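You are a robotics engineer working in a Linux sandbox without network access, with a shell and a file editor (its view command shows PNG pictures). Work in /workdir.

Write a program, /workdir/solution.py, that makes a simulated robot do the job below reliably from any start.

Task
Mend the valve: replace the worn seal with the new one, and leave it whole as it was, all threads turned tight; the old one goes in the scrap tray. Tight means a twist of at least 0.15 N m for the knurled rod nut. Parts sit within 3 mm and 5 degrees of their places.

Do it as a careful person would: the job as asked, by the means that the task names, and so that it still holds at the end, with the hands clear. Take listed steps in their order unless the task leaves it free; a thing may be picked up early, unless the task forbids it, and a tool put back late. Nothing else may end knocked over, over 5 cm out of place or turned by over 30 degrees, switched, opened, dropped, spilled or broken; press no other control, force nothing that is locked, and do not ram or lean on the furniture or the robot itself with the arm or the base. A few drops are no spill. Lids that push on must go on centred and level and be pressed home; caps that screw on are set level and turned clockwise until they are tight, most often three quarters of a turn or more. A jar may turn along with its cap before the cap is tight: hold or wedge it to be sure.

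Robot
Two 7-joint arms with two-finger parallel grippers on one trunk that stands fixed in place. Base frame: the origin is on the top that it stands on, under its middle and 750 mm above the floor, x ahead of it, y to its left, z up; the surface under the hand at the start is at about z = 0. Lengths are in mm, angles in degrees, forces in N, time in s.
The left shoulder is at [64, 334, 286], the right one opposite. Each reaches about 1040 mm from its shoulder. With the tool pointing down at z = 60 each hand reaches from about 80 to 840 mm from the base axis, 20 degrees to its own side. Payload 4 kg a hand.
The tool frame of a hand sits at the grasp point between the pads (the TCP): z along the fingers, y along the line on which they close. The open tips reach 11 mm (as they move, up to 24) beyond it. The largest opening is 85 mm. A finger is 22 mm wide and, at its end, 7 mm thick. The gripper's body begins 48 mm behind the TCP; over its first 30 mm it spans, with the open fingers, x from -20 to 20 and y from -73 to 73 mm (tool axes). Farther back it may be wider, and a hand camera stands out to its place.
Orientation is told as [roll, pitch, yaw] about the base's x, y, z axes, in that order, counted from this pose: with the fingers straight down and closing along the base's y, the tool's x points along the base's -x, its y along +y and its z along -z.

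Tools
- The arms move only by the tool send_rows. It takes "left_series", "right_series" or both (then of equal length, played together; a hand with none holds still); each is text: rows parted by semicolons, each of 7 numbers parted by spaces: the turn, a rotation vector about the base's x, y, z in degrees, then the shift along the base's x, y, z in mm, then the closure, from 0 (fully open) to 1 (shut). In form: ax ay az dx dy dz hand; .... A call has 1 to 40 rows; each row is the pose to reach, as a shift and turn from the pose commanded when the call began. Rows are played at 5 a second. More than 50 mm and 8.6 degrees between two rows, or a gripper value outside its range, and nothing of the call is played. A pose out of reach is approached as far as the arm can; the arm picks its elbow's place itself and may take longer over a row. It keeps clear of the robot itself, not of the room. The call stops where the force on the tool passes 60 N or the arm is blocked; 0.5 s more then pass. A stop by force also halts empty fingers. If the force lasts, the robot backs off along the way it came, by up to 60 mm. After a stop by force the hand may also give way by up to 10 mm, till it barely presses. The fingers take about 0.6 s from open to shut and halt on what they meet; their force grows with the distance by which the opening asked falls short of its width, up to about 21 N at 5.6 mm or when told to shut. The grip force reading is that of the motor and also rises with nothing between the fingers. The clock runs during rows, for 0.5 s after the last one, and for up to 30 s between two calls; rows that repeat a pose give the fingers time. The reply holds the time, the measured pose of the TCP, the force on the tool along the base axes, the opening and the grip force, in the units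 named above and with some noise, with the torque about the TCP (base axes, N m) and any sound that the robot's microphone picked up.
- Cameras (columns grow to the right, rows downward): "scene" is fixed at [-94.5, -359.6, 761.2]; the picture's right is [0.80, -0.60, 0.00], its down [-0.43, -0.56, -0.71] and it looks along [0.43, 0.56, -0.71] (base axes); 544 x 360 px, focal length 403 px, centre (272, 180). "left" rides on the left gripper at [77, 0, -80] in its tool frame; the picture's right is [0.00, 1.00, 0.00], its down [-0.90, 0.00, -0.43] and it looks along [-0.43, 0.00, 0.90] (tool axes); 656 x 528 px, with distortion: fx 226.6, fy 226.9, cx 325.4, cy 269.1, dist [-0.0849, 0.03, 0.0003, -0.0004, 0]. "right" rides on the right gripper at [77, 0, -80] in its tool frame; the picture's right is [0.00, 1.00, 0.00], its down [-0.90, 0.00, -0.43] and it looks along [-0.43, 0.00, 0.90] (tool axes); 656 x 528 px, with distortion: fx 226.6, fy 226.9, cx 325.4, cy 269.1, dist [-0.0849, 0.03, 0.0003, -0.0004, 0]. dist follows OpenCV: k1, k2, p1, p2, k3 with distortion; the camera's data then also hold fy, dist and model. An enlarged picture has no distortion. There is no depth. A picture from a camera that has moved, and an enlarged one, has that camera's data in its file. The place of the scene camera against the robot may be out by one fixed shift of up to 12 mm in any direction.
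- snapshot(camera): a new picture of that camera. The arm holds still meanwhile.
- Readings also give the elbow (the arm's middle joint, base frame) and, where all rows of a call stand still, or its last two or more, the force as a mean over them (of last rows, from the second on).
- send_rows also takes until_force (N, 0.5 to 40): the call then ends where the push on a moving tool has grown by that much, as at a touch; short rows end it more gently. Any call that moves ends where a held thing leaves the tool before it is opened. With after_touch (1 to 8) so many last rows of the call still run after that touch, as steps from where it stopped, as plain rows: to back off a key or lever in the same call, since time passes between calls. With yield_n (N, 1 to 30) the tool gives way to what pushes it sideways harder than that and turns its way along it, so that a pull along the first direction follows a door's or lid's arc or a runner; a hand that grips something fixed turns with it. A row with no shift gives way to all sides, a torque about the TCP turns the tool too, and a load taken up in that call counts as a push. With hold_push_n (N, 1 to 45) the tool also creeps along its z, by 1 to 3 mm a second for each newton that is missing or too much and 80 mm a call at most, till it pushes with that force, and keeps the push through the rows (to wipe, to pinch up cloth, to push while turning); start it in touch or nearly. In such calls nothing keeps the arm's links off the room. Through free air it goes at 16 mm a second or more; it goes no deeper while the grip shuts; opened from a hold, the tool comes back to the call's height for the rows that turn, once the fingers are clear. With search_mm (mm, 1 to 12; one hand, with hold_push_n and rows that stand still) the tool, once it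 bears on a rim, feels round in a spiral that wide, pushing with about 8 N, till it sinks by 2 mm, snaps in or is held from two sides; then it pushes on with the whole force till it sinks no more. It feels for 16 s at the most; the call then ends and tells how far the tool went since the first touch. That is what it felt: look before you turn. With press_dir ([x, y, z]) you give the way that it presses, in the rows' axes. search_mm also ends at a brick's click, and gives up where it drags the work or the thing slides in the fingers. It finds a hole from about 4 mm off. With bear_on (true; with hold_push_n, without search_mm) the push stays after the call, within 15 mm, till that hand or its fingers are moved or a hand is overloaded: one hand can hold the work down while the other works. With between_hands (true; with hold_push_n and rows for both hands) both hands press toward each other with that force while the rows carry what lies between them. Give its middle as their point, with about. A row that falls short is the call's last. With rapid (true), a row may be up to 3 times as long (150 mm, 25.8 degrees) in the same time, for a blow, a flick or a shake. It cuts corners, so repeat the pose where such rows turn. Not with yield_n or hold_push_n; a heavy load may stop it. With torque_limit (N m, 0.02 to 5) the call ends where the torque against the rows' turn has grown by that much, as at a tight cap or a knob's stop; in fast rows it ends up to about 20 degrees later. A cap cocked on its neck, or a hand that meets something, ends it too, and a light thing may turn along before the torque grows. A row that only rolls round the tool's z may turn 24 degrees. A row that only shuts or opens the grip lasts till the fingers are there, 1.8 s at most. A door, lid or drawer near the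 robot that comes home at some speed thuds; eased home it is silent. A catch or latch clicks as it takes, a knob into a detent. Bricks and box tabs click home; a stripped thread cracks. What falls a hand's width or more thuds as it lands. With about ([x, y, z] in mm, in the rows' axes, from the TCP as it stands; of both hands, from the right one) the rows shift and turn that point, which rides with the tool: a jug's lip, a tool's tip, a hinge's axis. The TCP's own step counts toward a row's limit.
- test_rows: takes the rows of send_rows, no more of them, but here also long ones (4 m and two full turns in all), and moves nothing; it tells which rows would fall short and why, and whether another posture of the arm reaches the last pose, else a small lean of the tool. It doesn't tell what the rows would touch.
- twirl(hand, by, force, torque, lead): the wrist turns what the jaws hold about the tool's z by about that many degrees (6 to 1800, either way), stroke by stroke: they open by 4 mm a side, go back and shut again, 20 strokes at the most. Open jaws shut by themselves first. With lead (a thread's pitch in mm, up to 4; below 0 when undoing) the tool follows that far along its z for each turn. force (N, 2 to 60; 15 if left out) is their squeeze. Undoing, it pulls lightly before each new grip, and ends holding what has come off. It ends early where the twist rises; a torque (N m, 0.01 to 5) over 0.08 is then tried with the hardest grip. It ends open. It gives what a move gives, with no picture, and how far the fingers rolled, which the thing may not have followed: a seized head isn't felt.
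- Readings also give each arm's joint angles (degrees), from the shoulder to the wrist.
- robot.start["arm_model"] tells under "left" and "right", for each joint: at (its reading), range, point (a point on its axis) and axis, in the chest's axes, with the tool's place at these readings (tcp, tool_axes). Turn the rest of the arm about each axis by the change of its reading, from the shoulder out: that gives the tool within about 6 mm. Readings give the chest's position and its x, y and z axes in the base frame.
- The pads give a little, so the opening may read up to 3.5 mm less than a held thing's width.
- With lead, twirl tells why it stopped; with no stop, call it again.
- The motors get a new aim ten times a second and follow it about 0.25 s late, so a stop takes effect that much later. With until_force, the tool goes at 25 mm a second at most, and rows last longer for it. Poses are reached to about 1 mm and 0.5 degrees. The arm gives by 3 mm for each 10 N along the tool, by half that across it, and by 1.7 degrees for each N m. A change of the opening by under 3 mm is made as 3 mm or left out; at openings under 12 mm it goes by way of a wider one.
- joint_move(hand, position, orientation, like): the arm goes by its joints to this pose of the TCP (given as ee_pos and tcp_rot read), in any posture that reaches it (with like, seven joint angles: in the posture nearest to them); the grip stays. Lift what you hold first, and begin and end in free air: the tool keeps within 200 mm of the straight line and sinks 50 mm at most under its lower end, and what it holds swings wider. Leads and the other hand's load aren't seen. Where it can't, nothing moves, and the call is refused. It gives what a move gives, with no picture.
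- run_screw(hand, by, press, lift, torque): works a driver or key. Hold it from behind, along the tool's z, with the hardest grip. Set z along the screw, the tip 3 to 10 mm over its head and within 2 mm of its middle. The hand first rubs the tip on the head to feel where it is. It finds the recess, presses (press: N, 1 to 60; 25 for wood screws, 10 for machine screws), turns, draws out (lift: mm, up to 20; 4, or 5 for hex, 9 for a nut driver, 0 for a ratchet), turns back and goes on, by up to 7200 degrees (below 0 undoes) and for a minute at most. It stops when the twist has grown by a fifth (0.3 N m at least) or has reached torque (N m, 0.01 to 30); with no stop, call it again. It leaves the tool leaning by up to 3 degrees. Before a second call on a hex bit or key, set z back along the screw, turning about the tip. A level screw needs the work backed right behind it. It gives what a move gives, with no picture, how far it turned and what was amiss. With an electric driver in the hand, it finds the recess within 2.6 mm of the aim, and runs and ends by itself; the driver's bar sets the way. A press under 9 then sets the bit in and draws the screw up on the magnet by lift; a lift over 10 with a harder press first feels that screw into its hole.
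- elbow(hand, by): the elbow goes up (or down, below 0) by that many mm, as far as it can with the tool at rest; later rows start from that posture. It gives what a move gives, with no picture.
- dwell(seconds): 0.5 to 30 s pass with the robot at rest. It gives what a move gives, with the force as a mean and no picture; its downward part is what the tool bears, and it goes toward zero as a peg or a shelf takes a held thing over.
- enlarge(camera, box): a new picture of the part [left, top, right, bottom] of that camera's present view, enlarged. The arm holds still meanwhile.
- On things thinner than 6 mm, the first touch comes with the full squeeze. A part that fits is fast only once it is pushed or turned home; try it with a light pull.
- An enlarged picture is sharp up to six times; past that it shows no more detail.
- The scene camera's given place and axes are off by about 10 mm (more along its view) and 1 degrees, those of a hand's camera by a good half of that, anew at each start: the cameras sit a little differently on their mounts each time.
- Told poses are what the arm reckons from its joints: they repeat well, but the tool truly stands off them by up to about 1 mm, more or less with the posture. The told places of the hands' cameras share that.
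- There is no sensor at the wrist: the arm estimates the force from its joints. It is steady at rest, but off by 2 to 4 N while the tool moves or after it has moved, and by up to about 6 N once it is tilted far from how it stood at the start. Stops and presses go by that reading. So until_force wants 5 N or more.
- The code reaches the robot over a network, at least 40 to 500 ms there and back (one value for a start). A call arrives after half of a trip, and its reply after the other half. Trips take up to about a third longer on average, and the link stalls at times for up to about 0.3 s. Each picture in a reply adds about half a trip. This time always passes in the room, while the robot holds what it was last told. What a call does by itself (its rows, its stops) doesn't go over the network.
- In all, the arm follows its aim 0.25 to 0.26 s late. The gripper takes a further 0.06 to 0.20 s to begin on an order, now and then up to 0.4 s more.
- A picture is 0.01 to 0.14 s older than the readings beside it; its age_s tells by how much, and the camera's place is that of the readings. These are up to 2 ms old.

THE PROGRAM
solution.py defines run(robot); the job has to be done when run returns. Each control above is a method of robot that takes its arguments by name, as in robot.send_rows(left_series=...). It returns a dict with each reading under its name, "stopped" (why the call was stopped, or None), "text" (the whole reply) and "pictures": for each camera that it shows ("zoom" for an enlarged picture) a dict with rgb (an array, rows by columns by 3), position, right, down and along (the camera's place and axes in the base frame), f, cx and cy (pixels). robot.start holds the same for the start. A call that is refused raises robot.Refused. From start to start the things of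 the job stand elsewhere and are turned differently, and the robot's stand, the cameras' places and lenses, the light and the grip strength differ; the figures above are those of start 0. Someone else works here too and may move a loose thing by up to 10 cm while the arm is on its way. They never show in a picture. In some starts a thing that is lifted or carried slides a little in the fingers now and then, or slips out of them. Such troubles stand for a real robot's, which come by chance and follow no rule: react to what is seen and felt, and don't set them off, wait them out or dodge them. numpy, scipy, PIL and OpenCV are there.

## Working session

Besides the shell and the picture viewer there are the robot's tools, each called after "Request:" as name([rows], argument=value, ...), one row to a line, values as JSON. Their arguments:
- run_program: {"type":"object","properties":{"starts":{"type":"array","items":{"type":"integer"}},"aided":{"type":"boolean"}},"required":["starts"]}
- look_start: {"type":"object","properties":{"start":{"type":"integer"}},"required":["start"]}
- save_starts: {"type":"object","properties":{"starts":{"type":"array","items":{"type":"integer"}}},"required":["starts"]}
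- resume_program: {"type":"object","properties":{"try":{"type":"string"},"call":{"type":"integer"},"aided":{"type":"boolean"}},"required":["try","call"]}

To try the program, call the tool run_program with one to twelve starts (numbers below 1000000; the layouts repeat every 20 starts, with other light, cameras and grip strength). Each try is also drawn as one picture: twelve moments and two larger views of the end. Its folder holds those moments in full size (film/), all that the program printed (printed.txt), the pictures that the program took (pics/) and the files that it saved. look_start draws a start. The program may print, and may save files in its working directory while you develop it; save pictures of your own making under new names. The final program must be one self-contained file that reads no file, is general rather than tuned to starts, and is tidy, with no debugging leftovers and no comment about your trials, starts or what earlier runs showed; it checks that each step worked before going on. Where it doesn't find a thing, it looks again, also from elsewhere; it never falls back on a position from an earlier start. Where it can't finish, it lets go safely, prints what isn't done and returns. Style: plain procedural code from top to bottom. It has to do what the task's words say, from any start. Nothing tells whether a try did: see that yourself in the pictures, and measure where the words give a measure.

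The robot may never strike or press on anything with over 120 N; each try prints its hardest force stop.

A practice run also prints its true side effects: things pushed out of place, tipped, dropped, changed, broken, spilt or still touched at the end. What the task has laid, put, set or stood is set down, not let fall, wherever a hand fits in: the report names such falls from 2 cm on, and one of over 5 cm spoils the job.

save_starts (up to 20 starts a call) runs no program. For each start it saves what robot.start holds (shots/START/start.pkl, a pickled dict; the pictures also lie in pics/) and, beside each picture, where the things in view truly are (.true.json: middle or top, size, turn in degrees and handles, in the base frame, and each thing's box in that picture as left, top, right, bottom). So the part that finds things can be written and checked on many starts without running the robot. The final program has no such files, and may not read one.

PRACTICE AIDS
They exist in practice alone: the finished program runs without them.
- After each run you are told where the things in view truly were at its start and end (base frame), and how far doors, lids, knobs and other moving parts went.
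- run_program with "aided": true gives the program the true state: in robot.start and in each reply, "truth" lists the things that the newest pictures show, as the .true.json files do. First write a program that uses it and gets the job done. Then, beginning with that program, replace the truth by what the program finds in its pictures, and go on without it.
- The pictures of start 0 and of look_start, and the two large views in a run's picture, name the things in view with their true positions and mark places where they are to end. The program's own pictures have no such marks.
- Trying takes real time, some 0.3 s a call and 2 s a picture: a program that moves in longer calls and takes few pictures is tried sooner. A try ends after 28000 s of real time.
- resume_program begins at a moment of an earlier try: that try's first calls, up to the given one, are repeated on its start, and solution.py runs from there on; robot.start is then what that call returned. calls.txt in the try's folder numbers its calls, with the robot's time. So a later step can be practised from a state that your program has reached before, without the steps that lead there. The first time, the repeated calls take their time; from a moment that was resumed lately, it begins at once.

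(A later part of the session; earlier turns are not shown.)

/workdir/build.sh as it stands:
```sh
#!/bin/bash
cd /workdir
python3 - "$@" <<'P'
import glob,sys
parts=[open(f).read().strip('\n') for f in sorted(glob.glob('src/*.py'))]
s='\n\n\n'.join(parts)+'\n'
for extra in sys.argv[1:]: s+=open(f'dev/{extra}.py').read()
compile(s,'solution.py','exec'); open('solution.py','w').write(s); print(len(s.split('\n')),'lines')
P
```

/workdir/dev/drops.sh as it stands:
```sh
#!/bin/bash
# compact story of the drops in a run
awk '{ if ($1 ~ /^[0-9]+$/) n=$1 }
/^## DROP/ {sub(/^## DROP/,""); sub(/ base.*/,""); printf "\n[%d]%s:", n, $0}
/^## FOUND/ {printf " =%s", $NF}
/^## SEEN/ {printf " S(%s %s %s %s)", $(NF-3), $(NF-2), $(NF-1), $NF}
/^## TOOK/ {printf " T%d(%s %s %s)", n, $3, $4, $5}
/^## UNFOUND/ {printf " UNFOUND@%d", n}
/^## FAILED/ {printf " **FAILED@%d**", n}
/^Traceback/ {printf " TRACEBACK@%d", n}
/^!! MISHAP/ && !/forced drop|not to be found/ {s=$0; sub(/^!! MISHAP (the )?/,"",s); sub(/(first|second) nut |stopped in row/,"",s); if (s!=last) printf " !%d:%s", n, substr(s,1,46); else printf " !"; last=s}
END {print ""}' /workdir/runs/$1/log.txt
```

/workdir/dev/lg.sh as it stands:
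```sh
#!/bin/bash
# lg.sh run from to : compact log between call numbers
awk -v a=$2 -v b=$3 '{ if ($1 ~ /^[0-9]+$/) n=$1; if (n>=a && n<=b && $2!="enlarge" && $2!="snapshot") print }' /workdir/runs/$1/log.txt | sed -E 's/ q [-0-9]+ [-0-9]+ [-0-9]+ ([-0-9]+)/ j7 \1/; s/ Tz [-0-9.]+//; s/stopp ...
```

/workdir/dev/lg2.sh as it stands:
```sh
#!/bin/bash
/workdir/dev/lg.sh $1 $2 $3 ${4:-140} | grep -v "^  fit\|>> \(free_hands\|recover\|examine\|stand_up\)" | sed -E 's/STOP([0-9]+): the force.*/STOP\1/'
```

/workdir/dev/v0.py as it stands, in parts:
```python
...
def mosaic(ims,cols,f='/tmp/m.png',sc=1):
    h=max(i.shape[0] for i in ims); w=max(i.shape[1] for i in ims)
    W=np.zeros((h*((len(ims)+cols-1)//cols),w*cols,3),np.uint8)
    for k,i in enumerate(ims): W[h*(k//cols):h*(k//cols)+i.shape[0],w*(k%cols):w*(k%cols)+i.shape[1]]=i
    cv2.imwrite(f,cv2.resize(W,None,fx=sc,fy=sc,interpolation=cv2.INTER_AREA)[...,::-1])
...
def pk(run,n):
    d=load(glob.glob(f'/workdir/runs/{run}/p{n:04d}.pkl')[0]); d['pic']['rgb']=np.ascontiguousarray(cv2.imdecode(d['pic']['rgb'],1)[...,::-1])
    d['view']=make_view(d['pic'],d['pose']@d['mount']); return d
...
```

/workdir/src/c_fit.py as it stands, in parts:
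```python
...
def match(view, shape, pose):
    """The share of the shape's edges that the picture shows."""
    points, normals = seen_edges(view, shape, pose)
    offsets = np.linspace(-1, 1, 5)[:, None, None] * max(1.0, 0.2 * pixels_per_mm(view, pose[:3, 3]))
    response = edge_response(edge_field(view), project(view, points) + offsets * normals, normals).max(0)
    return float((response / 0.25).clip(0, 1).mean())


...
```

```bash
cd /workdir; n=$(grep -n ">> put_on first nut" runs/030_start207/log.txt | head -1 | cut -d: -f1); tail -n +$n runs/030_start207/log.txt | head -130 | grep -v "enlarge\|look" | sed -E 's/ q [-0-9]+ [-0-9]+ [-0-9]+ ([-0-9]+)/ j7 \1/; s/send //; s/ t0.0//g' | cut -c1-140 | grep -v " w 3[01]\.[0-9] 0\.[0-9]" | head -70
```

```text
>> put_on first nut
>> start_nut first nut
>> pick right first nut
324 r t658 | 189.7 72.0 150.2 | 0.0 0.0 -90.0 F -0.3 0.8 0.4 Tz -0.32 w 37.6 0.0 j7 -26
325 r t661 | 280.9 50.8 149.8 | 0.2 0.0 157.4 F 0.6 -0.1 -0.5 Tz -0.16 w 37.6 0.1 j7 -107
326 r t662 | 280.2 50.2 149.9 | 0.2 0.0 157.5 F 0.7 -0.2 -0.5 Tz -0.18 w 37.6 0.0 j7 -107
     fit 280.55 49.77 0.00 y-127.7 -> 280.08 50.30 0.00 y-127.7 q0.97
328 r t663 | 280.2 50.2 149.9 | 0.2 0.0 157.5 F 0.8 -0.2 -0.6 Tz -0.17 w 37.6 0.0 j7 -107
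329 r t665 | 279.9 50.7 69.8 | -0.3 0.1 157.0 F 1.1 0.9 0.9 Tz 0.07 w 37.6 0.0 j7 -114
330 r until_=8 t667 | 279.7 50.4 26.9 | -0.3 0.1 157.0 F -0.2 0.2 0.9 Tz 0.09 w 37.6 0.1 j7 -117
331 r t669 | 279.7 50.4 27.0 | -0.3 0.1 157.0 F -0.1 0.3 1.2 Tz 0.09 w 22.0 25.5 j7 -117
>> take_hold right first nut
>> check_grip
     fit 280.08 50.30 0.00 y-127.7 -> 280.11 50.38 -0.05 y-127.7 q0.77
   grip -0.34 -0.00 -27.05 y75.3 t0.3
>> lower_into first nut
333 r t670 | 279.9 49.7 146.3 | -0.3 0.1 157.0 F 0.1 0.2 -1.3 Tz -0.2 w 22.0 25.6 j7 -108
334 r t677 | 190.4 97.8 145.6 | -0.2 0.2 12.9 F 0.9 0.3 0.0 Tz 0.1 w 22.0 26.1 j7 66
>> check_grip
     fit 190.00 97.61 118.55 y88.2 t0.1 -> 190.00 97.60 118.46 y88.2 t0.1 q0.86
   grip -0.34 -0.01 -27.14 y75.3 t0.3
336 r t678 | 189.8 98.8 134.9 | 0.1 -0.2 13.3 F 0.8 -0.3 -0.4 Tz -0.1 w 22.0 26.0 j7 65
337 r until_=12 t681 | 190.3 98.1 123.1 | 0.1 -0.2 13.3 F 2.0 -2.2 9.3 Tz 0.14 w 22.0 25.8 j7 65
338 r hold_p=6 t688 | 189.6 98.5 122.0 | 0.1 -0.1 133.4 F -0.6 -1.6 5.0 Tz 0.12 w 22.0 25.4 j7 -135
>> tighten first nut
     fit 189.96 98.03 93.00 y90.1 -> 189.96 98.03 94.54 y90.1 q0.90
345 r t702 | 189.9 97.9 121.6 | 0.2 -0.1 12.6 F 0.2 2.8 1.3 Tz 0.23 w 22.0 25.5 j7 67
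346 r t707 | 189.9 98.1 120.5 | -0.1 -0.3 132.9 F 0.8 -0.4 0.2 Tz 0.05 w 21.7 26.4 j7 -135
     fit 189.96 98.03 94.54 y90.1 -> 189.96 98.03 94.42 y90.1 q0.75
350 r t715 | 190.1 98.1 121.7 | 0.0 0.1 12.6 F 1.0 0.7 1.2 Tz 0.03 w 21.7 25.8 j7 67
351 r t720 | 190.0 98.2 120.8 | -0.2 -0.3 132.9 F -0.1 0.0 0.1 Tz -0.05 w 21.7 25.8 j7 -136
     fit 189.96 98.03 94.42 y90.1 -> 189.96 98.03 94.07 y90.1 q0.72
355 r t728 | 190.4 98.3 120.8 | -0.1 0.0 12.8 F 0.2 1.1 0.4 Tz 0.05 w 22.0 25.9 j7 67
356 r t733 | 189.8 98.1 119.9 | -0.1 -0.1 132.8 F -2.3 1.0 -0.1 Tz 0.07 w 22.0 26.0 j7 -137
     fit 189.96 98.03 94.07 y90.1 -> 189.96 98.03 92.97 y90.1 q0.81
360 r t741 | 190.0 97.9 119.7 | 0.0 -0.1 12.8 F 1.1 0.6 -0.2 Tz 0.07 w 21.7 25.8 j7 67
361 r t746 | 189.8 98.0 118.7 | -0.1 0.0 132.7 F 1.4 -0.8 0.7 Tz 0.09 w 21.7 25.2 j7 -137
     fit 189.96 98.03 92.97 y90.1 -> 189.96 98.03 92.34 y90.1 q0.78
365 r t754 | 189.9 97.9 119.2 | -0.1 0.1 12.9 F -0.9 -0.5 0.5 Tz 0.0 w 21.7 26.2 j7 67
366 r t759 | 189.9 97.8 118.4 | -0.2 0.0 132.6 F 0.2 -0.2 -0.5 Tz -0.14 w 21.7 25.8 j7 -138
     fit 189.96 98.03 92.34 y90.1 -> 189.96 98.03 91.75 y90.1 q0.76
370 r t767 | 190.6 98.0 118.6 | -0.1 -0.1 12.9 F 1.0 -0.9 1.7 Tz 0.0 w 22.0 24.9 j7 66
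371 r t772 | 190.0 98.3 117.8 | 0.0 -0.1 132.7 F -2.0 1.1 0.4 Tz 0.03 w 22.0 25.6 j7 -138
     fit 189.96 98.03 91.75 y90.1 -> 189.96 98.03 91.09 y90.1 q0.74
375 r t780 | 190.3 98.1 118.0 | -0.2 -0.2 13.0 F 0.7 0.2 0.1 Tz -0.16 w 21.7 25.7 j7 66
376 r t784 | 189.9 98.1 117.2 | -0.1 -0.4 132.7 F -1.8 1.4 0.2 Tz 0.07 w 21.7 25.4 j7 -138
     fit 189.96 98.03 91.09 y90.1 -> 189.96 98.03 90.63 y90.1 q0.75
380 r t792 | 190.3 98.2 117.1 | 0.0 0.2 12.8 F 0.3 -0.4 -0.2 Tz -0.03 w 21.7 26.0 j7 66
381 r t798 | 189.8 98.2 116.4 | -0.1 -0.2 132.7 F -1.6 2.4 0.2 Tz 0.0 w 21.7 26.1 j7 -138
     fit 189.96 98.03 90.63 y90.1 -> 189.96 98.03 89.83 y90.1 q0.74
385 r t806 | 190.5 98.1 117.1 | 0.1 0.2 12.8 F 0.2 -0.5 0.8 Tz -0.16 w 22.0 25.5 j7 66
386 r t810 | 190.1 97.9 116.2 | -0.1 -0.2 132.8 F 0.1 -1.1 -0.3 Tz -0.02 w 21.7 25.7 j7 -138
     fit 189.96 98.03 89.83 y90.1 -> 189.96 98.03 89.88 y90.1 q0.77
390 r t818 | 190.3 98.1 116.2 | 0.0 0.0 13.0 F 0.5 -0.8 0.2 Tz 0.08 w 21.7 25.6 j7 66
391 r t824 | 190.1 97.9 116.1 | -0.1 -0.2 132.5 F -0.2 -0.7 -0.3 Tz -0.15 w 21.7 25.9 j7 -139
     fit 189.96 98.03 89.88 y90.1 -> 189.96 98.03 89.64 y90.1 q0.78
>> cinch first nut
395 r t833 | 190.2 98.2 118.4 | -0.1 -0.1 12.9 F -0.7 1.1 1.7 Tz 0.04 w 21.7 25.7 j7 66
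396 r t835 | 186.7 102.2 114.8 | -2.7 -1.1 -42.7 F -15.2 -33.6 3.5 Tz -0.03 w 22.0 25.7 j7 17
397 r t837 | 192.3 102.6 115.4 | -1.8 -0.6 -106.3 F -28.5 1.5 0.3 Tz -0.19 w 21.7 25.9 j7 -38
398 r t839 | 193.4 97.4 119.7 | -2.8 -0.2 -170.6 F -11.2 26.9 -0.3 Tz -0.14 w 22.0 25.8 j7 -93
399 r t842 | 190.8 96.9 119.9 | -0.3 -0.2 133.1 F -0.9 -1.4 6.0 Tz 0.17 w 22.0 25.6 j7 -139
>> cinch first nut
402 r t850 | 190.7 98.2 117.6 | 0.1 0.2 12.7 F 1.0 1.8 0.4 Tz -0.06 w 21.7 25.9 j7 66
403 r t852 | 186.9 102.5 114.8 | -2.7 -0.8 -42.7 F -15.4 -32.6 4.6 Tz -0.07 w 22.0 26.1 j7 17
404 r t854 | 192.1 102.4 115.4 | -1.9 -0.4 -106.1 F -28.7 2.6 -1.0 Tz -0.12 w 22.0 26.3 j7 -38
405 r t856 | 192.8 97.4 119.9 | -2.7 -0.2 -170.5 F -12.7 26.6 -5.5 Tz -0.11 w 22.0 25.7 j7 -93
406 r t858 | 190.8 97.3 120.1 | 0.0 0.2 132.9 F 0.3 -4.5 6.0 Tz 0.06 w 22.0 26.0 j7 -140
     fit 189.96 98.03 90.00 y90.1 -> 189.96 98.03 89.95 y90.1 q0.79
>> put_on second nut
```

```bash
cd /workdir; ./build.sh hook x_drop
```

```text
1578 lines
```

Request:
run_program(starts=[220,223,225,226,230,234,237,239], aided=true)

```text
start 220: the program ran to its end; ended at 2899 s after 1105 calls; force stops 0; side effects: gv worn seal was dropped, not set down; picture: runs/031_start220/film.png
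truly, at the start (base frame, mm): new seal middle [262.0, 207.0, 7.0], turned 9.0 degrees; air barrel middle [240.0, 72.0, 60.0], turned -90.0 degrees; brass piston middle [240.0, 72.0, 76.0], turned -90.0 degrees; end cover middle [240.0, 72.0, 82.0], turned -90.0 degrees; knurled rod nut middle [240.0, 98.0, 97.0], turned -90.0 degrees; knurled rod nut middle [240.0, 46.0, 97.0], turned -90.0 degrees; scrap tray top [279.0, -92.0, 4.0], turned -66.0 degrees; valve leaflet middle [507.0, 203.0, 133.0], turned -100.0 degrees; scrap tray middle [279.0, -92.0, 20.0], turned -66.0 degrees; supply carton middle [665.0, -408.0, 55.0], turned -87.0 degrees; parts box middle [690.0, 542.0, 23.0], turned -97.0 degrees
truly, at the end (base frame, mm): new seal middle [240.0, 72.0, 49.0], turned 29.0 degrees; air barrel middle [240.0, 72.0, 60.0], turned 90.0 degrees; brass piston middle [150.0, 139.0, 15.0], turned -71.0 degrees; end cover middle [379.0, -193.0, 8.0], turned 158.0 degrees; knurled rod nut middle [140.0, 59.0, 7.0], turned 84.0 degrees; knurled rod nut middle [75.0, -21.0, 7.0], turned -136.0 degrees; worn seal middle [160.0, 1081.0, 14.0], turned -141.0 degrees; scrap tray top [199.0, -161.0, 4.0], turned -21.0 degrees; scrap tray middle [199.0, -161.0, 20.0], turned -21.0 degrees; valve leaflet middle [525.0, 202.0, 133.0], turned -93.0 degrees
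FAILED take_off second nut 231 442
FAILED take_off worn seal 663 781
drops 9

start 223: the program ran to its end; ended at 2652 s after 1191 calls; force stops 0; side effects: none; picture: runs/031_start223/film.png
truly, at the start (base frame, mm): new seal middle [75.0, 95.0, 7.0], turned -88.0 degrees; air barrel middle [190.0, 72.0, 60.0], turned -90.0 degrees; brass piston middle [190.0, 72.0, 76.0], turned -90.0 degrees; end cover middle [190.0, 72.0, 82.0], turned -90.0 degrees; knurled rod nut middle [190.0, 98.0, 97.0], turned -90.0 degrees; knurled rod nut middle [190.0, 46.0, 97.0], turned -90.0 degrees; scrap tray top [182.0, -119.0, 4.0], turned -89.0 degrees; valve leaflet middle [463.0, -19.0, 133.0], turned -91.0 degrees; scrap tray middle [182.0, -119.0, 20.0], turned -89.0 degrees
truly, at the end (base frame, mm): new seal middle [190.0, 72.0, 49.0], turned 149.0 degrees; air barrel middle [221.0, -291.0, 14.0], turned -171.0 degrees; brass piston middle [266.0, -3.0, 15.0], turned 46.0 degrees; end cover middle [264.0, -201.0, 8.0], turned 130.0 degrees; knurled rod nut middle [282.0, 130.0, 7.0], turned 21.0 degrees; worn seal middle [341.0, 320.0, 7.0], turned 30.0 degrees; scrap tray top [182.0, -119.0, 4.0], turned -89.0 degrees; scrap tray middle [182.0, -119.0, 20.0], turned -89.0 degrees; valve leaflet middle [480.0, -15.0, 133.0], turned -86.0 degrees; supply carton middle [615.0, -408.0, 55.0], turned -87.0 degrees
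FAILED _nut first nut 746 920
drops 15

start 225: the program ran to its end; ended at 2706 s after 1075 calls; force stops 0; side effects: gv nut2 on the floor; gv worn seal was dropped, not set down; picture: runs/031_start225/film.png
truly, at the start (base frame, mm): new seal middle [183.0, -4.0, 7.0], turned 74.0 degrees; air barrel middle [240.0, 122.0, 60.0], turned -90.0 degrees; brass piston middle [240.0, 122.0, 76.0], turned -90.0 degrees; end cover middle [240.0, 122.0, 82.0], turned -90.0 degrees; knurled rod nut middle [240.0, 148.0, 97.0], turned -90.0 degrees; knurled rod nut middle [240.0, 96.0, 97.0], turned -90.0 degrees; scrap tray top [310.0, -143.0, 4.0], turned -85.0 degrees; scrap tray middle [310.0, -143.0, 20.0], turned -85.0 degrees; valve leaflet middle [572.0, 174.0, 133.0], turned -95.0 degrees; supply carton middle [665.0, -358.0, 55.0], turned -87.0 degrees
truly, at the end (base frame, mm): 
FAILED _nut first nut 305 466
drops 11

start 226: the program ran to its end; ended at 2672 s after 1162 calls; force stops 0; side effects: none; picture: runs/031_start226/film.png
truly, at the start (base frame, mm): new seal middle [73.0, 76.0, 7.0], turned 145.0 degrees; air barrel middle [240.0, 122.0, 60.0], turned -90.0 degrees; brass piston middle [240.0, 122.0, 76.0], turned -90.0 degrees; end cover middle [240.0, 122.0, 82.0], turned -90.0 degrees; knurled rod nut middle [240.0, 148.0, 97.0], turned -90.0 degrees; knurled rod nut middle [240.0, 96.0, 97.0], turned -90.0 degrees; scrap tray top [310.0, -95.0, 4.0], turned -59.0 degrees; valve leaflet middle [568.0, 54.0, 133.0], turned -107.0 degrees; scrap tray middle [310.0, -95.0, 20.0], turned -59.0 degrees; parts box middle [690.0, 592.0, 23.0], turned -97.0 degrees
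truly, at the end (base frame, mm): 
drops 12

start 230: the program ran to its end; ended at 653 s after 247 calls; force stops 0; side effects: none; picture: runs/031_start230/film.png
truly, at the start (base frame, mm): new seal middle [121.0, 141.0, 7.0], turned 54.0 degrees; air barrel middle [240.0, 122.0, 60.0], turned -90.0 degrees; brass piston middle [240.0, 122.0, 76.0], turned -90.0 degrees; end cover middle [240.0, 122.0, 82.0], turned -90.0 degrees; knurled rod nut middle [240.0, 148.0, 97.0], turned -90.0 degrees; knurled rod nut middle [240.0, 96.0, 97.0], turned -90.0 degrees; scrap tray top [151.0, -54.0, 4.0], turned -76.0 degrees; valve leaflet middle [447.0, 83.0, 133.0], turned -91.0 degrees; scrap tray middle [151.0, -54.0, 20.0], turned -76.0 degrees
truly, at the end (base frame, mm): new seal middle [121.0, 141.0, 7.0], turned 54.0 degrees; air barrel middle [240.0, 122.0, 60.0], turned -90.0 degrees; end cover middle [240.0, 122.0, 82.0], turned -90.0 degrees; knurled rod nut middle [450.0, -340.0, 7.0], turned -46.0 degrees; knurled rod nut middle [240.0, 96.0, 97.0], turned -90.0 degrees; scrap tray top [151.0, -54.0, 4.0], turned -76.0 degrees; supply carton middle [665.0, -358.0, 55.0], turned -87.0 degrees; supply carton middle [665.0, -682.0, 55.0], turned -93.0 degrees; valve leaflet middle [447.0, 83.0, 133.0], turned -91.0 degrees; scrap tray middle [151.0, -54.0, 20.0], turned -76.0 degrees
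EXC error("OpenCV(4.12.0) /io/opencv/modules/imgproc/src/drawing.cpp:1912: error: (-215:Assertion failed) radius >= 0 && thickness <= MAX_THICKNESS && 0 <= shift && shift <= XY_SHIFT in function 'circle'\
drops 1

start 234: the program ran to its end; ended at 2714 s after 1094 calls; force stops 0; side effects: none; picture: runs/031_start234/film.png
truly, at the start (base frame, mm): new seal middle [154.0, 181.0, 7.0], turned -77.0 degrees; air barrel middle [190.0, -28.0, 60.0], turned -90.0 degrees; brass piston middle [190.0, -28.0, 76.0], turned -90.0 degrees; end cover middle [190.0, -28.0, 82.0], turned -90.0 degrees; knurled rod nut middle [190.0, -2.0, 97.0], turned -90.0 degrees; knurled rod nut middle [190.0, -54.0, 97.0], turned -90.0 degrees; scrap tray top [245.0, -183.0, 4.0], turned -87.0 degrees; valve leaflet middle [481.0, 36.0, 133.0], turned -75.0 degrees; scrap tray middle [245.0, -183.0, 20.0], turned -87.0 degrees
truly, at the end (base frame, mm): 
FAILED _nut first nut 218 408
drops 8

start 237: the program ran to its end; ended at 2835 s after 1156 calls; force stops 0; side effects: none; picture: runs/031_start237/film.png
truly, at the start (base frame, mm): new seal middle [349.0, 35.0, 7.0], turned 163.0 degrees; air barrel middle [240.0, 122.0, 60.0], turned -90.0 degrees; brass piston middle [240.0, 122.0, 76.0], turned -90.0 degrees; end cover middle [240.0, 122.0, 82.0], turned -90.0 degrees; knurled rod nut middle [240.0, 148.0, 97.0], turned -90.0 degrees; knurled rod nut middle [240.0, 96.0, 97.0], turned -90.0 degrees; scrap tray top [214.0, -104.0, 4.0], turned -58.0 degrees; valve leaflet middle [509.0, -8.0, 133.0], turned -98.0 degrees; scrap tray middle [214.0, -104.0, 20.0], turned -58.0 degrees
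truly, at the end (base frame, mm): 
FAILED take_off first nut 77 419
drops 8

start 239: the program ran to its end; ended at 5192 s after 1876 calls; force stops 0; side effects: none; picture: runs/031_start239/film.png
truly, at the start (base frame, mm): new seal middle [304.0, 84.0, 7.0], turned 4.0 degrees; air barrel middle [240.0, -28.0, 60.0], turned -90.0 degrees; brass piston middle [240.0, -28.0, 76.0], turned -90.0 degrees; end cover middle [240.0, -28.0, 82.0], turned -90.0 degrees; knurled rod nut middle [240.0, -2.0, 97.0], turned -90.0 degrees; knurled rod nut middle [240.0, -54.0, 97.0], turned -90.0 degrees; scrap tray top [291.0, -174.0, 4.0], turned -91.0 degrees; valve leaflet middle [569.0, -84.0, 133.0], turned -92.0 degrees; scrap tray middle [291.0, -174.0, 20.0], turned -91.0 degrees
truly, at the end (base frame, mm): new seal middle [304.0, 84.0, 7.0], turned 4.0 degrees; air barrel middle [240.0, -28.0, 60.0], turned -90.0 degrees; brass piston middle [240.0, -28.0, 76.0], turned -90.0 degrees; end cover middle [240.0, -28.0, 82.0], turned -90.0 degrees; knurled rod nut middle [383.0, 105.0, 7.0], turned -171.0 degrees; knurled rod nut middle [128.0, -49.0, 11.0], turned 145.0 degrees; scrap tray top [295.0, -190.0, 4.0], turned -95.0 degrees
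FAILED _nut first nut 294 1874
drops 2
```

```bash
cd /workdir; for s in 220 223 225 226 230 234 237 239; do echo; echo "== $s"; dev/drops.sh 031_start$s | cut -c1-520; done
```

```text
== 220

[134] 1 first nut at -2 90 142: S(-1 90 7 t0) =ok
[290] 2 second nut at 32 56 142: UNFOUND@434 **FAILED@442**
[457] 3 first nut at 11 62 146: !468:does not show in its place S(4 54 7 t0) T492(r w22 lean-0) S(156 -103 7 t0) =ok
[541] 4 cover at 78 110 99: S(82 110 8 t0) T568(r w70 lean0) S(-265 -139 8 t0) =ok
[610] 5 barrel at -77 80 151: S(-48 109 14 t0) T638(r w70 lean-15) S(-93 109 14 t0) =ok
[670] 6 worn seal at 46 11 149: UNFOUND@774 **FAILED@781**
[799] 7 new seal at -0 -0 89: =inside !820:is not where it was S(36 66 7 t0) T845(r w22 lean-0) S(106 -92 7 t0) =ok
[879] 8 first nut at 85 -64 146: S(47 -69 7 t0) T907(r w22 lean-0) S(117 -58 7 t0) =ok
[959] 9 barrel at 1 -0 400: !970:barrel does not show in its place S(-130 -4 13 t2) T994(r w44 lean-0) S(-102 94 14 t180) T1027(r w44 lean-15) S(-321 -236 35 t90) T1061(l w44 lean20) S(-203 -284 14 t0) =ok

== 223

[213] 1 second nut at -59 -48 143: S(-68 -138 7 t180) T242(l w22 lean-30) S(175 -196 11 t90) T279(l w22 lean-15) S(188 -170 11 t90) T313(l w22 lean20) S(190 -190 7 t0) =ok
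[347] 2 first nut at 33 -30 146: S(30 -17 98 t4) T387(l w22 lean-15) S(265 -164 7 t0) =ok
[435] 3 cover at 113 -115 146: S(90 -102 8 t0) T464(l w70 lean-0) S(-91 -102 8 t0) =ok
[494] 4 piston at 0 -0 151: =inside
[531] 5 second nut at 190 -190 116: S(191 -174 7 t0) =ok
[572] 6 barrel at 87 -104 151: S(86 -112 21 t15) T600(l w70 lean-0) S(-195 -113 14 t0) =ok
[631] 7 worn seal at 0 0 119: =inside
[672] 8 new seal at 27 65 145: S(25 145 7 t0) T703(l w28 lean60) S(185 -222 7 t0) =ok !749:is not where it was S(49 -86 7 t0) =ok
[775] 9 first nut at -86 -40 146: UNFOUND@911 **FAILED@920**
[934] 10 barrel at -195 -113 151: S(-206 -142 14 t0) T963(l w44 lean20) S(-317 -115 14 t0) =ok
[1013] 11 piston at 101 -102 159: S(90 -98 14 t0) =ok
[1070] 12 cover at -240 -77 146: S(-273 -73 8 t0) =ok
[1096] 13 piston at -13 -38 159: S(-75 -75 14 t0) =ok
[1124] 14 second nut at 119 -124 146: S(122 -116 7 t0) =ok
[1164] 15 barrel at -0 0 105: =inside

== 225

[200] 1 second nut at -24 8 141: S(-25 14 102 t90) T279(r w22 lean-0) S(545 209 7 t0) =ok
[317] 2 first nut at 16 -29 146: !328:does not show in its place UNFOUND@459 **FAILED@466**
[481] 3 cover at 3 -120 30: S(-8 110 8 t0) =ok
[513] 4 piston at 2 -100 54: S(5 -99 14 t0) =ok !543:is not between the fingers S(491 240 7 t0) T569(r w22 lean-15) S(124 43 7 t0) =ok
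[619] 5 barrel at -108 90 30: S(82 101 14 t0) =ok
[649] 6 worn seal at 85 10 149: S(170 2 7 t0) =ok
[680] 7 new seal at 0 0 71: S(92 -100 7 t0) =ok
[729] 8 barrel at 82 101 152: S(46 94 14 t180) T757(l w70 lean-30) S(151 109 22 t90) T793(l w71 lean-15) S(-103 152 14 t0) =ok
[848] 9 piston at -0 -0 127: =inside
[876] 10 cover at -2 10 146: !887:cover does not show in its place S(64 190 8 t0) T947(r w44 lean-30) S(30 142 8 t0) =ok
[995] 11 cover at -3 -49 146: S(-14 -261 8 t0) T1052(r w44 lean-0) S(114 78 8 t0) =ok

== 226

[138] 1 first nut at 3 82 143: S(-68 138 7 t0) =ok
[213] 2 second nut at -24 11 142: S(7 229 7 t0) T272(r w22 lean-30) S(52 102 7 t0) =ok
[306] 3 first nut at -69 139 146: S(-49 183 7 t180) T338(r w22 lean-30) S(288 159 11 t90) T376(r w22 lean40) S(332 133 7 t0) =ok
[424] 4 cover at -15 46 146: S(-3 227 8 t0) T453(r w70 lean-30) S(-5 123 8 t0) =ok
[484] 5 piston at 10 -15 159: S(9 -12 89 t1) T518(r w12 lean0) S(133 -42 14 t0) =ok
[551] 6 second nut at 44 94 146: S(105 210 11 t90) T615(r w14 lean60) S(-99 90 11 t90) T650(r w22 lean-15) S(298 175 7 t0) =ok
[705] 7 barrel at -98 100 151: S(-51 234 14 t180) T735(r w70 lean-30) S(301 160 22 t90) T771(r w70 lean20) S(325 140 14 t0) =ok
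[804] 8 worn seal at -0 -0 95: =inside
[843] 9 new seal at 46 -167 229: S(9 -185 7 t0) =ok
[886] 10 first nut at 2 -90 146: S(33 -115 7 t180) T914(r w22 lean-15) S(578 199 11 t90) T983(r w23 lean-15) S(520 160 7 t0) =ok
[1051] 11 piston at 100 -31 158: S(81 -64 15 t0) =ok
[1095] 12 cover at -7 60 146: S(119 65 8 t0) T1123(r w44 lean-0) S(-28 127 8 t0) =ok

== 230

[142] 1 first nut at 92 -1 143: S(113 -28 15 t89) T222(r w22 lean0) TRACEBACK@247

== 234

[229] 1 first nut at 18 40 146: !240:does not show in its place S(12 35 13 t0) T264(MISS w7 lean0) S(12 35 13 t0) =ok !286:something is in the way of the left hand !295:is not where it was S(12 35 13 t0) T321(l w11 lean-15) !323:left hand stopped:  5 (left hand): the held th S(11 35 13 t0) T352(l w10 lean-15) ! S(12 35 13 t0) !381:something is in the way of the left hand S(12 35 13 t0) ! **FAILED@408**
[422] 2 cover at 3 120 146: S(12 137 8 t0) T450(l w71 lean-15) S(-13 105 8 t0) =ok
[479] 3 piston at -0 -0 128: !490:piston does not show in its place S(2 2 85 t13) T513(r w12 lean-0) S(-164 72 14 t0) =ok
[546] 4 second nut at -51 38 146: S(-79 75 7 t180) T574(l w21 lean-15) S(-318 205 11 t90) T610(l w23 lean-15) S(-354 174 11 t90) T645(l w14 lean-0) S(-366 180 11 t90) T677(l w21 lean0) S(-367 268 7 t0) =ok
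[727] 5 barrel at 64 -54 151: S(138 -169 14 t0) T756(l w70 lean0) !760:left hand stopped:  8 (left hand): the held th S(63 -109 14 t0) T786(l w44 lean-15) S(126 171 14 t180) T822(l w44 lean-15) S(-346 203 35 t90) T867(l w44 lean40) S(-377 196 14 t0) =ok =ok
[902] 6 worn seal at -87 80 35: S(72 160 7 t0) =ok
[939] 7 new seal at -87 80 44: S(-90 77 7 t0) =ok
[984] 8 barrel at -228 190 282: S(-89 140 14 t180) T1012(l w70 lean-15) S(-427 196 22 t90) T1048(l w71 lean-0) S(-341 205 14 t0) =ok

== 237

[138] 1 first nut at 3 -90 75: !193:right hand fell short of its goal ! ! ! ! ! **FAILED@419**
[479] 2 second nut at 3 -90 32: S(-87 98 7 t0) =ok !507:cover has something in the way of the fingers =inside
[528] 3 cover at -2 -73 146: S(-62 -140 8 t0) T556(r w70 lean-0) S(-6 108 8 t0) =ok
[601] 4 second nut at -81 85 146: S(-231 37 7 t180) T629(l w22 lean-30) !687:right hand fell short of its goal S(-84 136 11 t90) T713(r w14 lean0) S(-116 77 11 t90) T747(l w22 lean0) S(-188 152 7 t0) =ok
[814] 5 barrel at -24 17 151: S(29 159 14 t180) T843(l w70 lean-15) S(-89 141 22 t90) T880(r w28 lean0) S(-117 87 22 t90) T913(l w70 lean-0) !917:left hand stopped:  6 (left hand): the held th S(-217 65 14 t0) T944(l w70 lean-0) S(91 -103 14 t0) =ok =ok
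[974] 6 worn seal at 0 0 149: =inside
[1016] 7 new seal at 0 0 105: =inside !1047:right hand stopped:  6 (right hand): the held  S(74 -99 14 t180) T1074(l w70 lean-15)
[1079] 8 barrel at 82 -82 182: S(-168 209 22 t90) T1116(l w70 lean20) S(-94 141 14 t0) =ok =ok

== 239

[206] 1 second nut at 32 -61 143: S(38 -99 7 t180) T234(l w22 lean-0) S(-137 146 11 t90) T270(l w22 lean-15) S(-133 143 7 t0) =ok
[304] 2 first nut at 15 36 146: !315:does not show in its place S(97 208 11 t90) T359(MISS w0 lean60) S(98 209 11 t90) T388(MISS w0 lean60) S(97 209 11 t90) T416(MISS w0 lean60) S(97 209 11 t90) T444(MISS w0 lean60) S(97 209 11 t90) T472(MISS w0 lean60) S(97 209 11 t90) T500(MISS w0 lean60) S(98 209 11 t90) T529(MISS w0 lean60) S(98 209 11 t90) T557(MISS w0 lean60) !563:does not stay upright S(98 209 11 t90) T587(MISS w0 lean60) S(98 209 11 t90) T616(MISS w0 lean60) S(98 209 11 t90) T645(MISS w0 lean60) S(98 209 11
```

```bash
cd /workdir; tail -25 runs/031_start230/log.txt | cut -c1-170 | grep -v "^    \(r = \|return\)"; echo; dev/lg2.sh 031_start237 138 200 130 | tail -42
```

```text
    ~~~~~~~~~^^^^^^^^^^^
  File "solution.py", line 1480, in g
  File "solution.py", line 1122, in put_right
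    pose = job.lost[name] = find(job, name)
                            ~~~~^^^^^^^^^^^
  File "solution.py", line 1547, in find
    try: return _find(job, name)
                ~~~~~^^^^^^^^^^^
  File "solution.py", line 1480, in g
  File "solution.py", line 838, in find
    pose, score = examine(job, name, place, (0, 25, -25)[(attempt + job.tries) % 3])
                  ~~~~~~~^^^^^^^^^^^^^^^^^^^^^^^^^^^^^^^^^^^^^^^^^^^^^^^^^^^^^^^^^^^
  File "solution.py", line 1480, in g
  File "solution.py", line 807, in examine
    pose, score = recognise([view, blank_out(job, nearer, name)], item, expected, 8)
                                   ~~~~~~~~~^^^^^^^^^^^^^^^^^^^
  File "solution.py", line 779, in blank_out
    cv2.circle(edge_field(view), project(view, top).astype(int).tolist(), int(radius), 0, -1)
    ~~~~~~~~~~^^^^^^^^^^^^^^^^^^^^^^^^^^^^^^^^^^^^^^^^^^^^^^^^^^^^^^^^^^^^^^^^^^^^^^^^^^^^^^^
cv2.error: OpenCV(4.12.0) /io/opencv/modules/imgproc/src/drawing.cpp:1912: error: (-215:Assertion failed) radius >= 0 && thickness <= MAX_THICKNESS && 0 <= shift && shift



  seen at 208 68 0 : 210 68 -3 tilt 13 s0.47 [('240 148 97', 0), ('88 446 11', 90)]
156 r t343 | 208.8 68.8 400.3 | 0.1 0.0 4.5 F 0.1 0.7 -1.1 w 10.1 0.1 j7 84
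157 r t346 | 244.4 45.5 399.8 | -0.4 0.0 -91.1 F -1.1 1.2 0.6 w 10.1 0.1 j7 7
159 r t352 | 253.3 122.6 399.2 | 0.0 -0.1 -178.3 F 0.9 1.7 0.2 w 10.1 0.0 j7 -76
160 r t354 | 253.5 122.9 264.4 | 0.0 -0.1 -178.2 F 1.1 1.8 0.4 w 10.1 0.0 j7 -79
  seen at 240 122 115 : 243 128 82 tilt 40 s0.31 [('240 148 97', 0), ('88 446 11', 90)]
162 r t358 | 253.6 122.4 400.6 | -0.1 -0.1 -178.3 F -0.3 0.9 -0.1 w 10.1 0.1 j7 -76
163 r t361 | 243.1 19.0 399.7 | -0.1 0.0 -92.6 F 1.1 1.1 1.5 w 10.1 0.1 j7 10
165 r t368 | 233.6 93.6 400.2 | 0.0 0.1 2.9 F 2.1 -0.3 -1.9 w 10.1 0.0 j7 87
166 r t369 | 232.6 94.1 265.2 | 0.1 0.1 2.8 F 0.5 0.8 0.6 w 10.1 0.2 j7 80
  seen at 240 96 115 : 248 94 71 tilt 88 s0.52 [('240 148 97', 0), ('88 446 11', 90)]
168 r t373 | 232.9 93.7 400.0 | 0.1 0.1 2.8 F 0.4 3.1 -1.5 w 10.1 0.0 j7 86
169 r t376 | 246.4 71.7 400.0 | -0.3 0.1 -89.9 F 0.8 3.3 0.7 w 10.1 0.0 j7 8
171 r t381 | 243.9 165.5 399.0 | 0.0 -0.2 -85.5 F -0.8 3.0 1.2 w 10.1 0.0 j7 9
172 r t383 | 243.9 164.9 265.0 | 0.0 -0.2 -85.6 F -0.2 2.6 1.3 w 10.1 0.0 j7 3
  seen at 240 148 115 : 235 168 99 tilt 72 s0.49 [('240 148 97', 0), ('88 446 11', 90)]
174 r t387 | 243.8 164.9 400.2 | 0.0 -0.1 -85.5 F 0.2 0.1 0.4 w 10.1 0.1 j7 9
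175 r t388 | 219.9 100.0 399.6 | 0.1 -0.1 -85.6 F 0.6 2.5 1.0 w 10.1 0.0 j7 6
177 r t393 | 209.8 178.2 399.7 | -0.2 -0.2 -81.3 F 0.9 1.0 0.8 w 10.1 0.0 j7 9
178 r t396 | 210.5 178.4 149.8 | -0.1 0.0 -81.3 F 1.9 2.2 1.1 w 10.1 0.2 j7 -2
  seen at 208 176 0 : 209 177 4 tilt 14 s0.46 [('240 148 97', 0), ('88 446 11', 90)]
180 r t400 | 209.6 177.7 400.8 | -0.1 0.1 -81.3 F 2.5 0.4 -1.2 w 10.1 0.0 j7 9
181 r t402 | 274.8 102.8 400.3 | 0.1 0.1 -91.3 F 0.7 1.8 0.5 w 10.1 0.1 j7 8
183 r t407 | 272.3 177.3 400.3 | 0.1 0.1 -87.9 F 0.7 -0.5 0.9 w 10.1 0.0 j7 11
184 r t409 | 272.8 178.0 149.7 | 0.1 0.0 -87.9 F 0.5 -1.1 0.3 w 10.1 0.1 j7 -1
  seen at 272 180 0 : 272 177 3 tilt 15 s0.49 [('240 148 97', 0), ('88 446 11', 90)]
186 r t414 | 271.8 178.0 400.3 | 0.1 0.1 -87.9 F -0.9 0.3 -1.2 w 10.1 0.1 j7 10
187 r t416 | 287.7 74.9 399.5 | 0.0 0.0 -94.2 F 0.2 4.2 -1.2 w 10.1 0.1 j7 7
189 r t422 | 275.5 127.8 400.1 | 0.0 -0.1 179.7 F 0.3 0.0 -1.6 w 10.1 0.1 j7 -75
190 r t424 | 275.4 128.1 150.2 | 0.0 -0.1 179.8 F 0.1 2.8 1.0 w 10.1 0.1 j7 -82
  seen at 288 152 0 : 273 121 -6 tilt 106 s0.43 [('240 148 97', 0), ('88 446 11', 90)]
192 r t429 | 275.6 127.7 400.6 | -0.1 -0.1 179.8 F 1.4 2.3 -2.6 w 10.1 0.1 j7 -75
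193 r t432 | 130.3 218.5 399.7 | -0.1 0.0 -83.9 F -0.2 1.2 -2.7 w 10.1 0.2 j7 -0 right hand out of reach, approached as far as the
!! MISHAP the right hand fell short of its goal
194 l t433 | 369.9 500.0 399.8 | 0.0 -0.1 -151.1 F 1.1 -0.7 2.5 w 85.1 0.0 j7 0
195 r t434 | 130.6 218.3 400.0 | -0.1 0.0 -84.0 F -0.1 1.2 -2.7 w 10.1 0.0 j7 -0
196 r t435 | 130.6 218.3 400.0 | -0.1 0.0 -84.0 F 0.1 1.3 -2.5 w 10.1 0.1 j7 -0
197 join r t440 | 369.5 -500.4 399.6 | 0.0 0.0 151.4 F 0.1 2.0 -0.1 w 10.1 0.0 j7 1
>> put_right first nut
>> find first nut
198 r t446 | 149.5 119.8 399.8 | 0.2 0.1 168.6 F 1.9 -0.2 0.4 w 10.1 0.1 j7 -100
200 r t450 | 150.0 120.4 400.6 | 0.1 0.1 -101.3 F 0.2 2.1 -1.9 w 10.1 0.1 j7 -17
```

```bash
cd /workdir; cat > /tmp/a.py <<'E'
exec(open('/workdir/dev/v0.py').read())
import re
def last(run,lo,hi):
    return [int(l.split()[0]) for l in open(f'/workdir/runs/{run}/log.txt') if re.match(r'\d+ enlarge',l) and lo<=int(l.split()[0])<=hi]
ims=[]
for run,lo,hi in (('031_start234',245,262),('031_start239',330,357),('031_start223',905,920)):
    ns=last(run,lo,hi); print(run,ns)
    for n in ns[-2:]: d=pk(run,n); ims.append(d['view']['rgb']); print(n,[t for t in d['truth'] if 'nut' in t[0]])
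mosaic(ims,3,sc=0.7)
E
python3 /tmp/a.py; dev/lg2.sh 031_start239 350 361 150; grep "## TRUTH" runs/031_start22[03]/log.txt | cut -c1-420 | head -4; grep -h "seen at" runs/031_start223/log.txt | grep -o "\[(.*" | tail -150 | sort | uniq -c | sort -rn | head -8
```

```text
031_start234 [250, 253]
250 [('knurled rod nut', [269.0, 59.0, 7.0], 105.0, 0), ('knurled rod nut', [226.0, -40.0, 13.0], 155.0, 0)]
253 [('knurled rod nut', [269.0, 59.0, 7.0], 105.0, 0), ('knurled rod nut', [226.0, -40.0, 13.0], 155.0, 0)]
031_start239 [331, 333, 336, 339, 342, 345, 348]
345 [('knurled rod nut', [383.0, 105.0, 7.0], -171.0, 0), ('knurled rod nut', [448.0, -126.0, 11.0], -5.0, 90)]
348 [('knurled rod nut', [383.0, 105.0, 7.0], -171.0, 0), ('knurled rod nut', [448.0, -126.0, 11.0], -5.0, 90)]
031_start223 [905, 908, 911, 916, 918, 920]
918 [('knurled rod nut', [53.0, -23.0, 11.0], -2.0, 90), ('knurled rod nut', [331.0, 260.0, 7.0], -19.0, 0)]
920 [('knurled rod nut', [53.0, -23.0, 11.0], -2.0, 90), ('knurled rod nut', [331.0, 260.0, 7.0], -19.0, 0)]
350 r t900 | 369.9 -500.1 399.7 | 0.1 0.0 151.3 F -1.6 -0.8 -0.1 w 85.1 0.1 j7 0
351 l t901 | 422.7 -97.4 399.8 | 0.0 -0.1 -114.6 F -3.1 -1.8 -0.2 w 38.1 0.0 j7 -120
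352 join l t908 | 369.5 499.9 399.7 | 0.2 0.3 -151.2 F -1.0 -1.0 0.5 w 38.1 0.0 j7 0
353 test every row is in reach
354 l t912 | 369.8 499.7 399.6 | 0.1 0.3 -151.2 F -1.0 -0.9 0.5 w 22.1 0.0 j7 0
355 l t920 | 500.8 -55.6 400.1 | 0.1 52.2 178.5 F -3.3 -2.1 -1.1 w 22.1 0.0 j7 -91
356 l t923 | 430.7 -123.9 399.7 | 0.2 60.1 174.2 F -4.1 -1.7 -0.9 w 22.1 0.1 j7 -105
357 l t926 | 430.4 -123.7 73.6 | 0.2 60.1 174.1 F -5.2 -1.9 -0.6 w 22.1 0.1 j7 -158
358 l until_=8 t929 | 431.4 -124.3 43.2 | 0.5 59.6 174.2 F -5.5 -0.9 0.0 w 22.1 0.0 j7 -161 STOP11
359 l t931 | 431.4 -124.3 43.4 | -0.3 59.7 173.6 F -4.0 -1.4 0.8 w 0.0 26.9 j7 -161
## TOOK MISS w0 lean60
360 l t932 | 430.6 -123.4 43.6 | -0.3 59.7 173.6 F -5.1 -0.9 0.4 w 10.1 0.1 j7 -161
361 l t934 | 430.8 -123.5 200.0 | -0.2 59.7 173.6 F -4.4 -2.2 -1.8 w 10.1 0.1 j7 -139
runs/031_start220/log.txt:## TRUTH [('new seal', [262.0, 207.0, 7.0], 9.0, 0), ('air barrel', [240.0, 72.0, 60.0], -90.0, 0), ('brass piston', [240.0, 72.0, 76.0], -90.0, 0), ('end cover', [240.0, 72.0, 82.0], -90.0, 0), ('knurled rod nut', [150.0, 71.0, 7.0], -125.0, 0), ('knurled rod nut', [75.0, -21.0, 7.0], -136.0, 180), ('scrap tray', [279.0, -92.0, 20.0], -66.0, 0), ('valve leaflet', [507.0, 203.0, 133.0], -100
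runs/031_start220/log.txt:## TRUTH [('new seal', [262.0, 207.0, 7.0], 9.0, 0), ('air barrel', [240.0, 72.0, 60.0], -90.0, 0), ('brass piston', [240.0, 72.0, 76.0], -90.0, 0), ('end cover', [240.0, 72.0, 82.0], -90.0, 0), ('knurled rod nut', [150.0, 71.0, 7.0], -125.0, 0), ('knurled rod nut', [75.0, -21.0, 7.0], -136.0, 180), ('scrap tray', [279.0, -92.0, 20.0], -66.0, 0), ('valve leaflet', [507.0, 203.0, 133.0], -100
runs/031_start220/log.txt:## TRUTH [('new seal', [262.0, 207.0, 7.0], 9.0, 0), ('air barrel', [240.0, 72.0, 60.0], -90.0, 0), ('brass piston', [240.0, 72.0, 76.0], -90.0, 0), ('end cover', [240.0, 72.0, 82.0], -90.0, 0), ('knurled rod nut', [150.0, 71.0, 7.0], -125.0, 0), ('knurled rod nut', [75.0, -21.0, 7.0], -136.0, 180), ('scrap tray', [279.0, -92.0, 20.0], -66.0, 0), ('valve leaflet', [507.0, 203.0, 133.0], -100
runs/031_start220/log.txt:## TRUTH [('new seal', [262.0, 207.0, 7.0], 9.0, 0), ('air barrel', [131.0, -21.0, 14.0], 96.0, 0), ('brass piston', [150.0, 139.0, 15.0], -71.0, 0), ('end cover', [379.0, -193.0, 8.0], 158.0, 180), ('knurled rod nut', [174.0, 108.0, 7.0], -166.0, 0), ('knurled rod nut', [75.0, -21.0, 7.0], -136.0, 180), ('worn seal', [160.0, 1081.0, 14.0], -141.0, 90), ('scrap tray', [279.0, -92.0, 20.0], -
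     22 [('53 -23 11', 90), ('331 260 7', 0)]
      3 [('207 101 97', 0), ('380 263 7', 0)]
      2 [('75 95 7', 0)]
      2 [('182 -119 20', 0)]
      1 [('53 -23 11', 90), ('306 195 7', 0)]
      1 [('463 -19 133', 0)]
      1 [('46 97 7', 0)]
      1 [('412 258 7', 0)]
```

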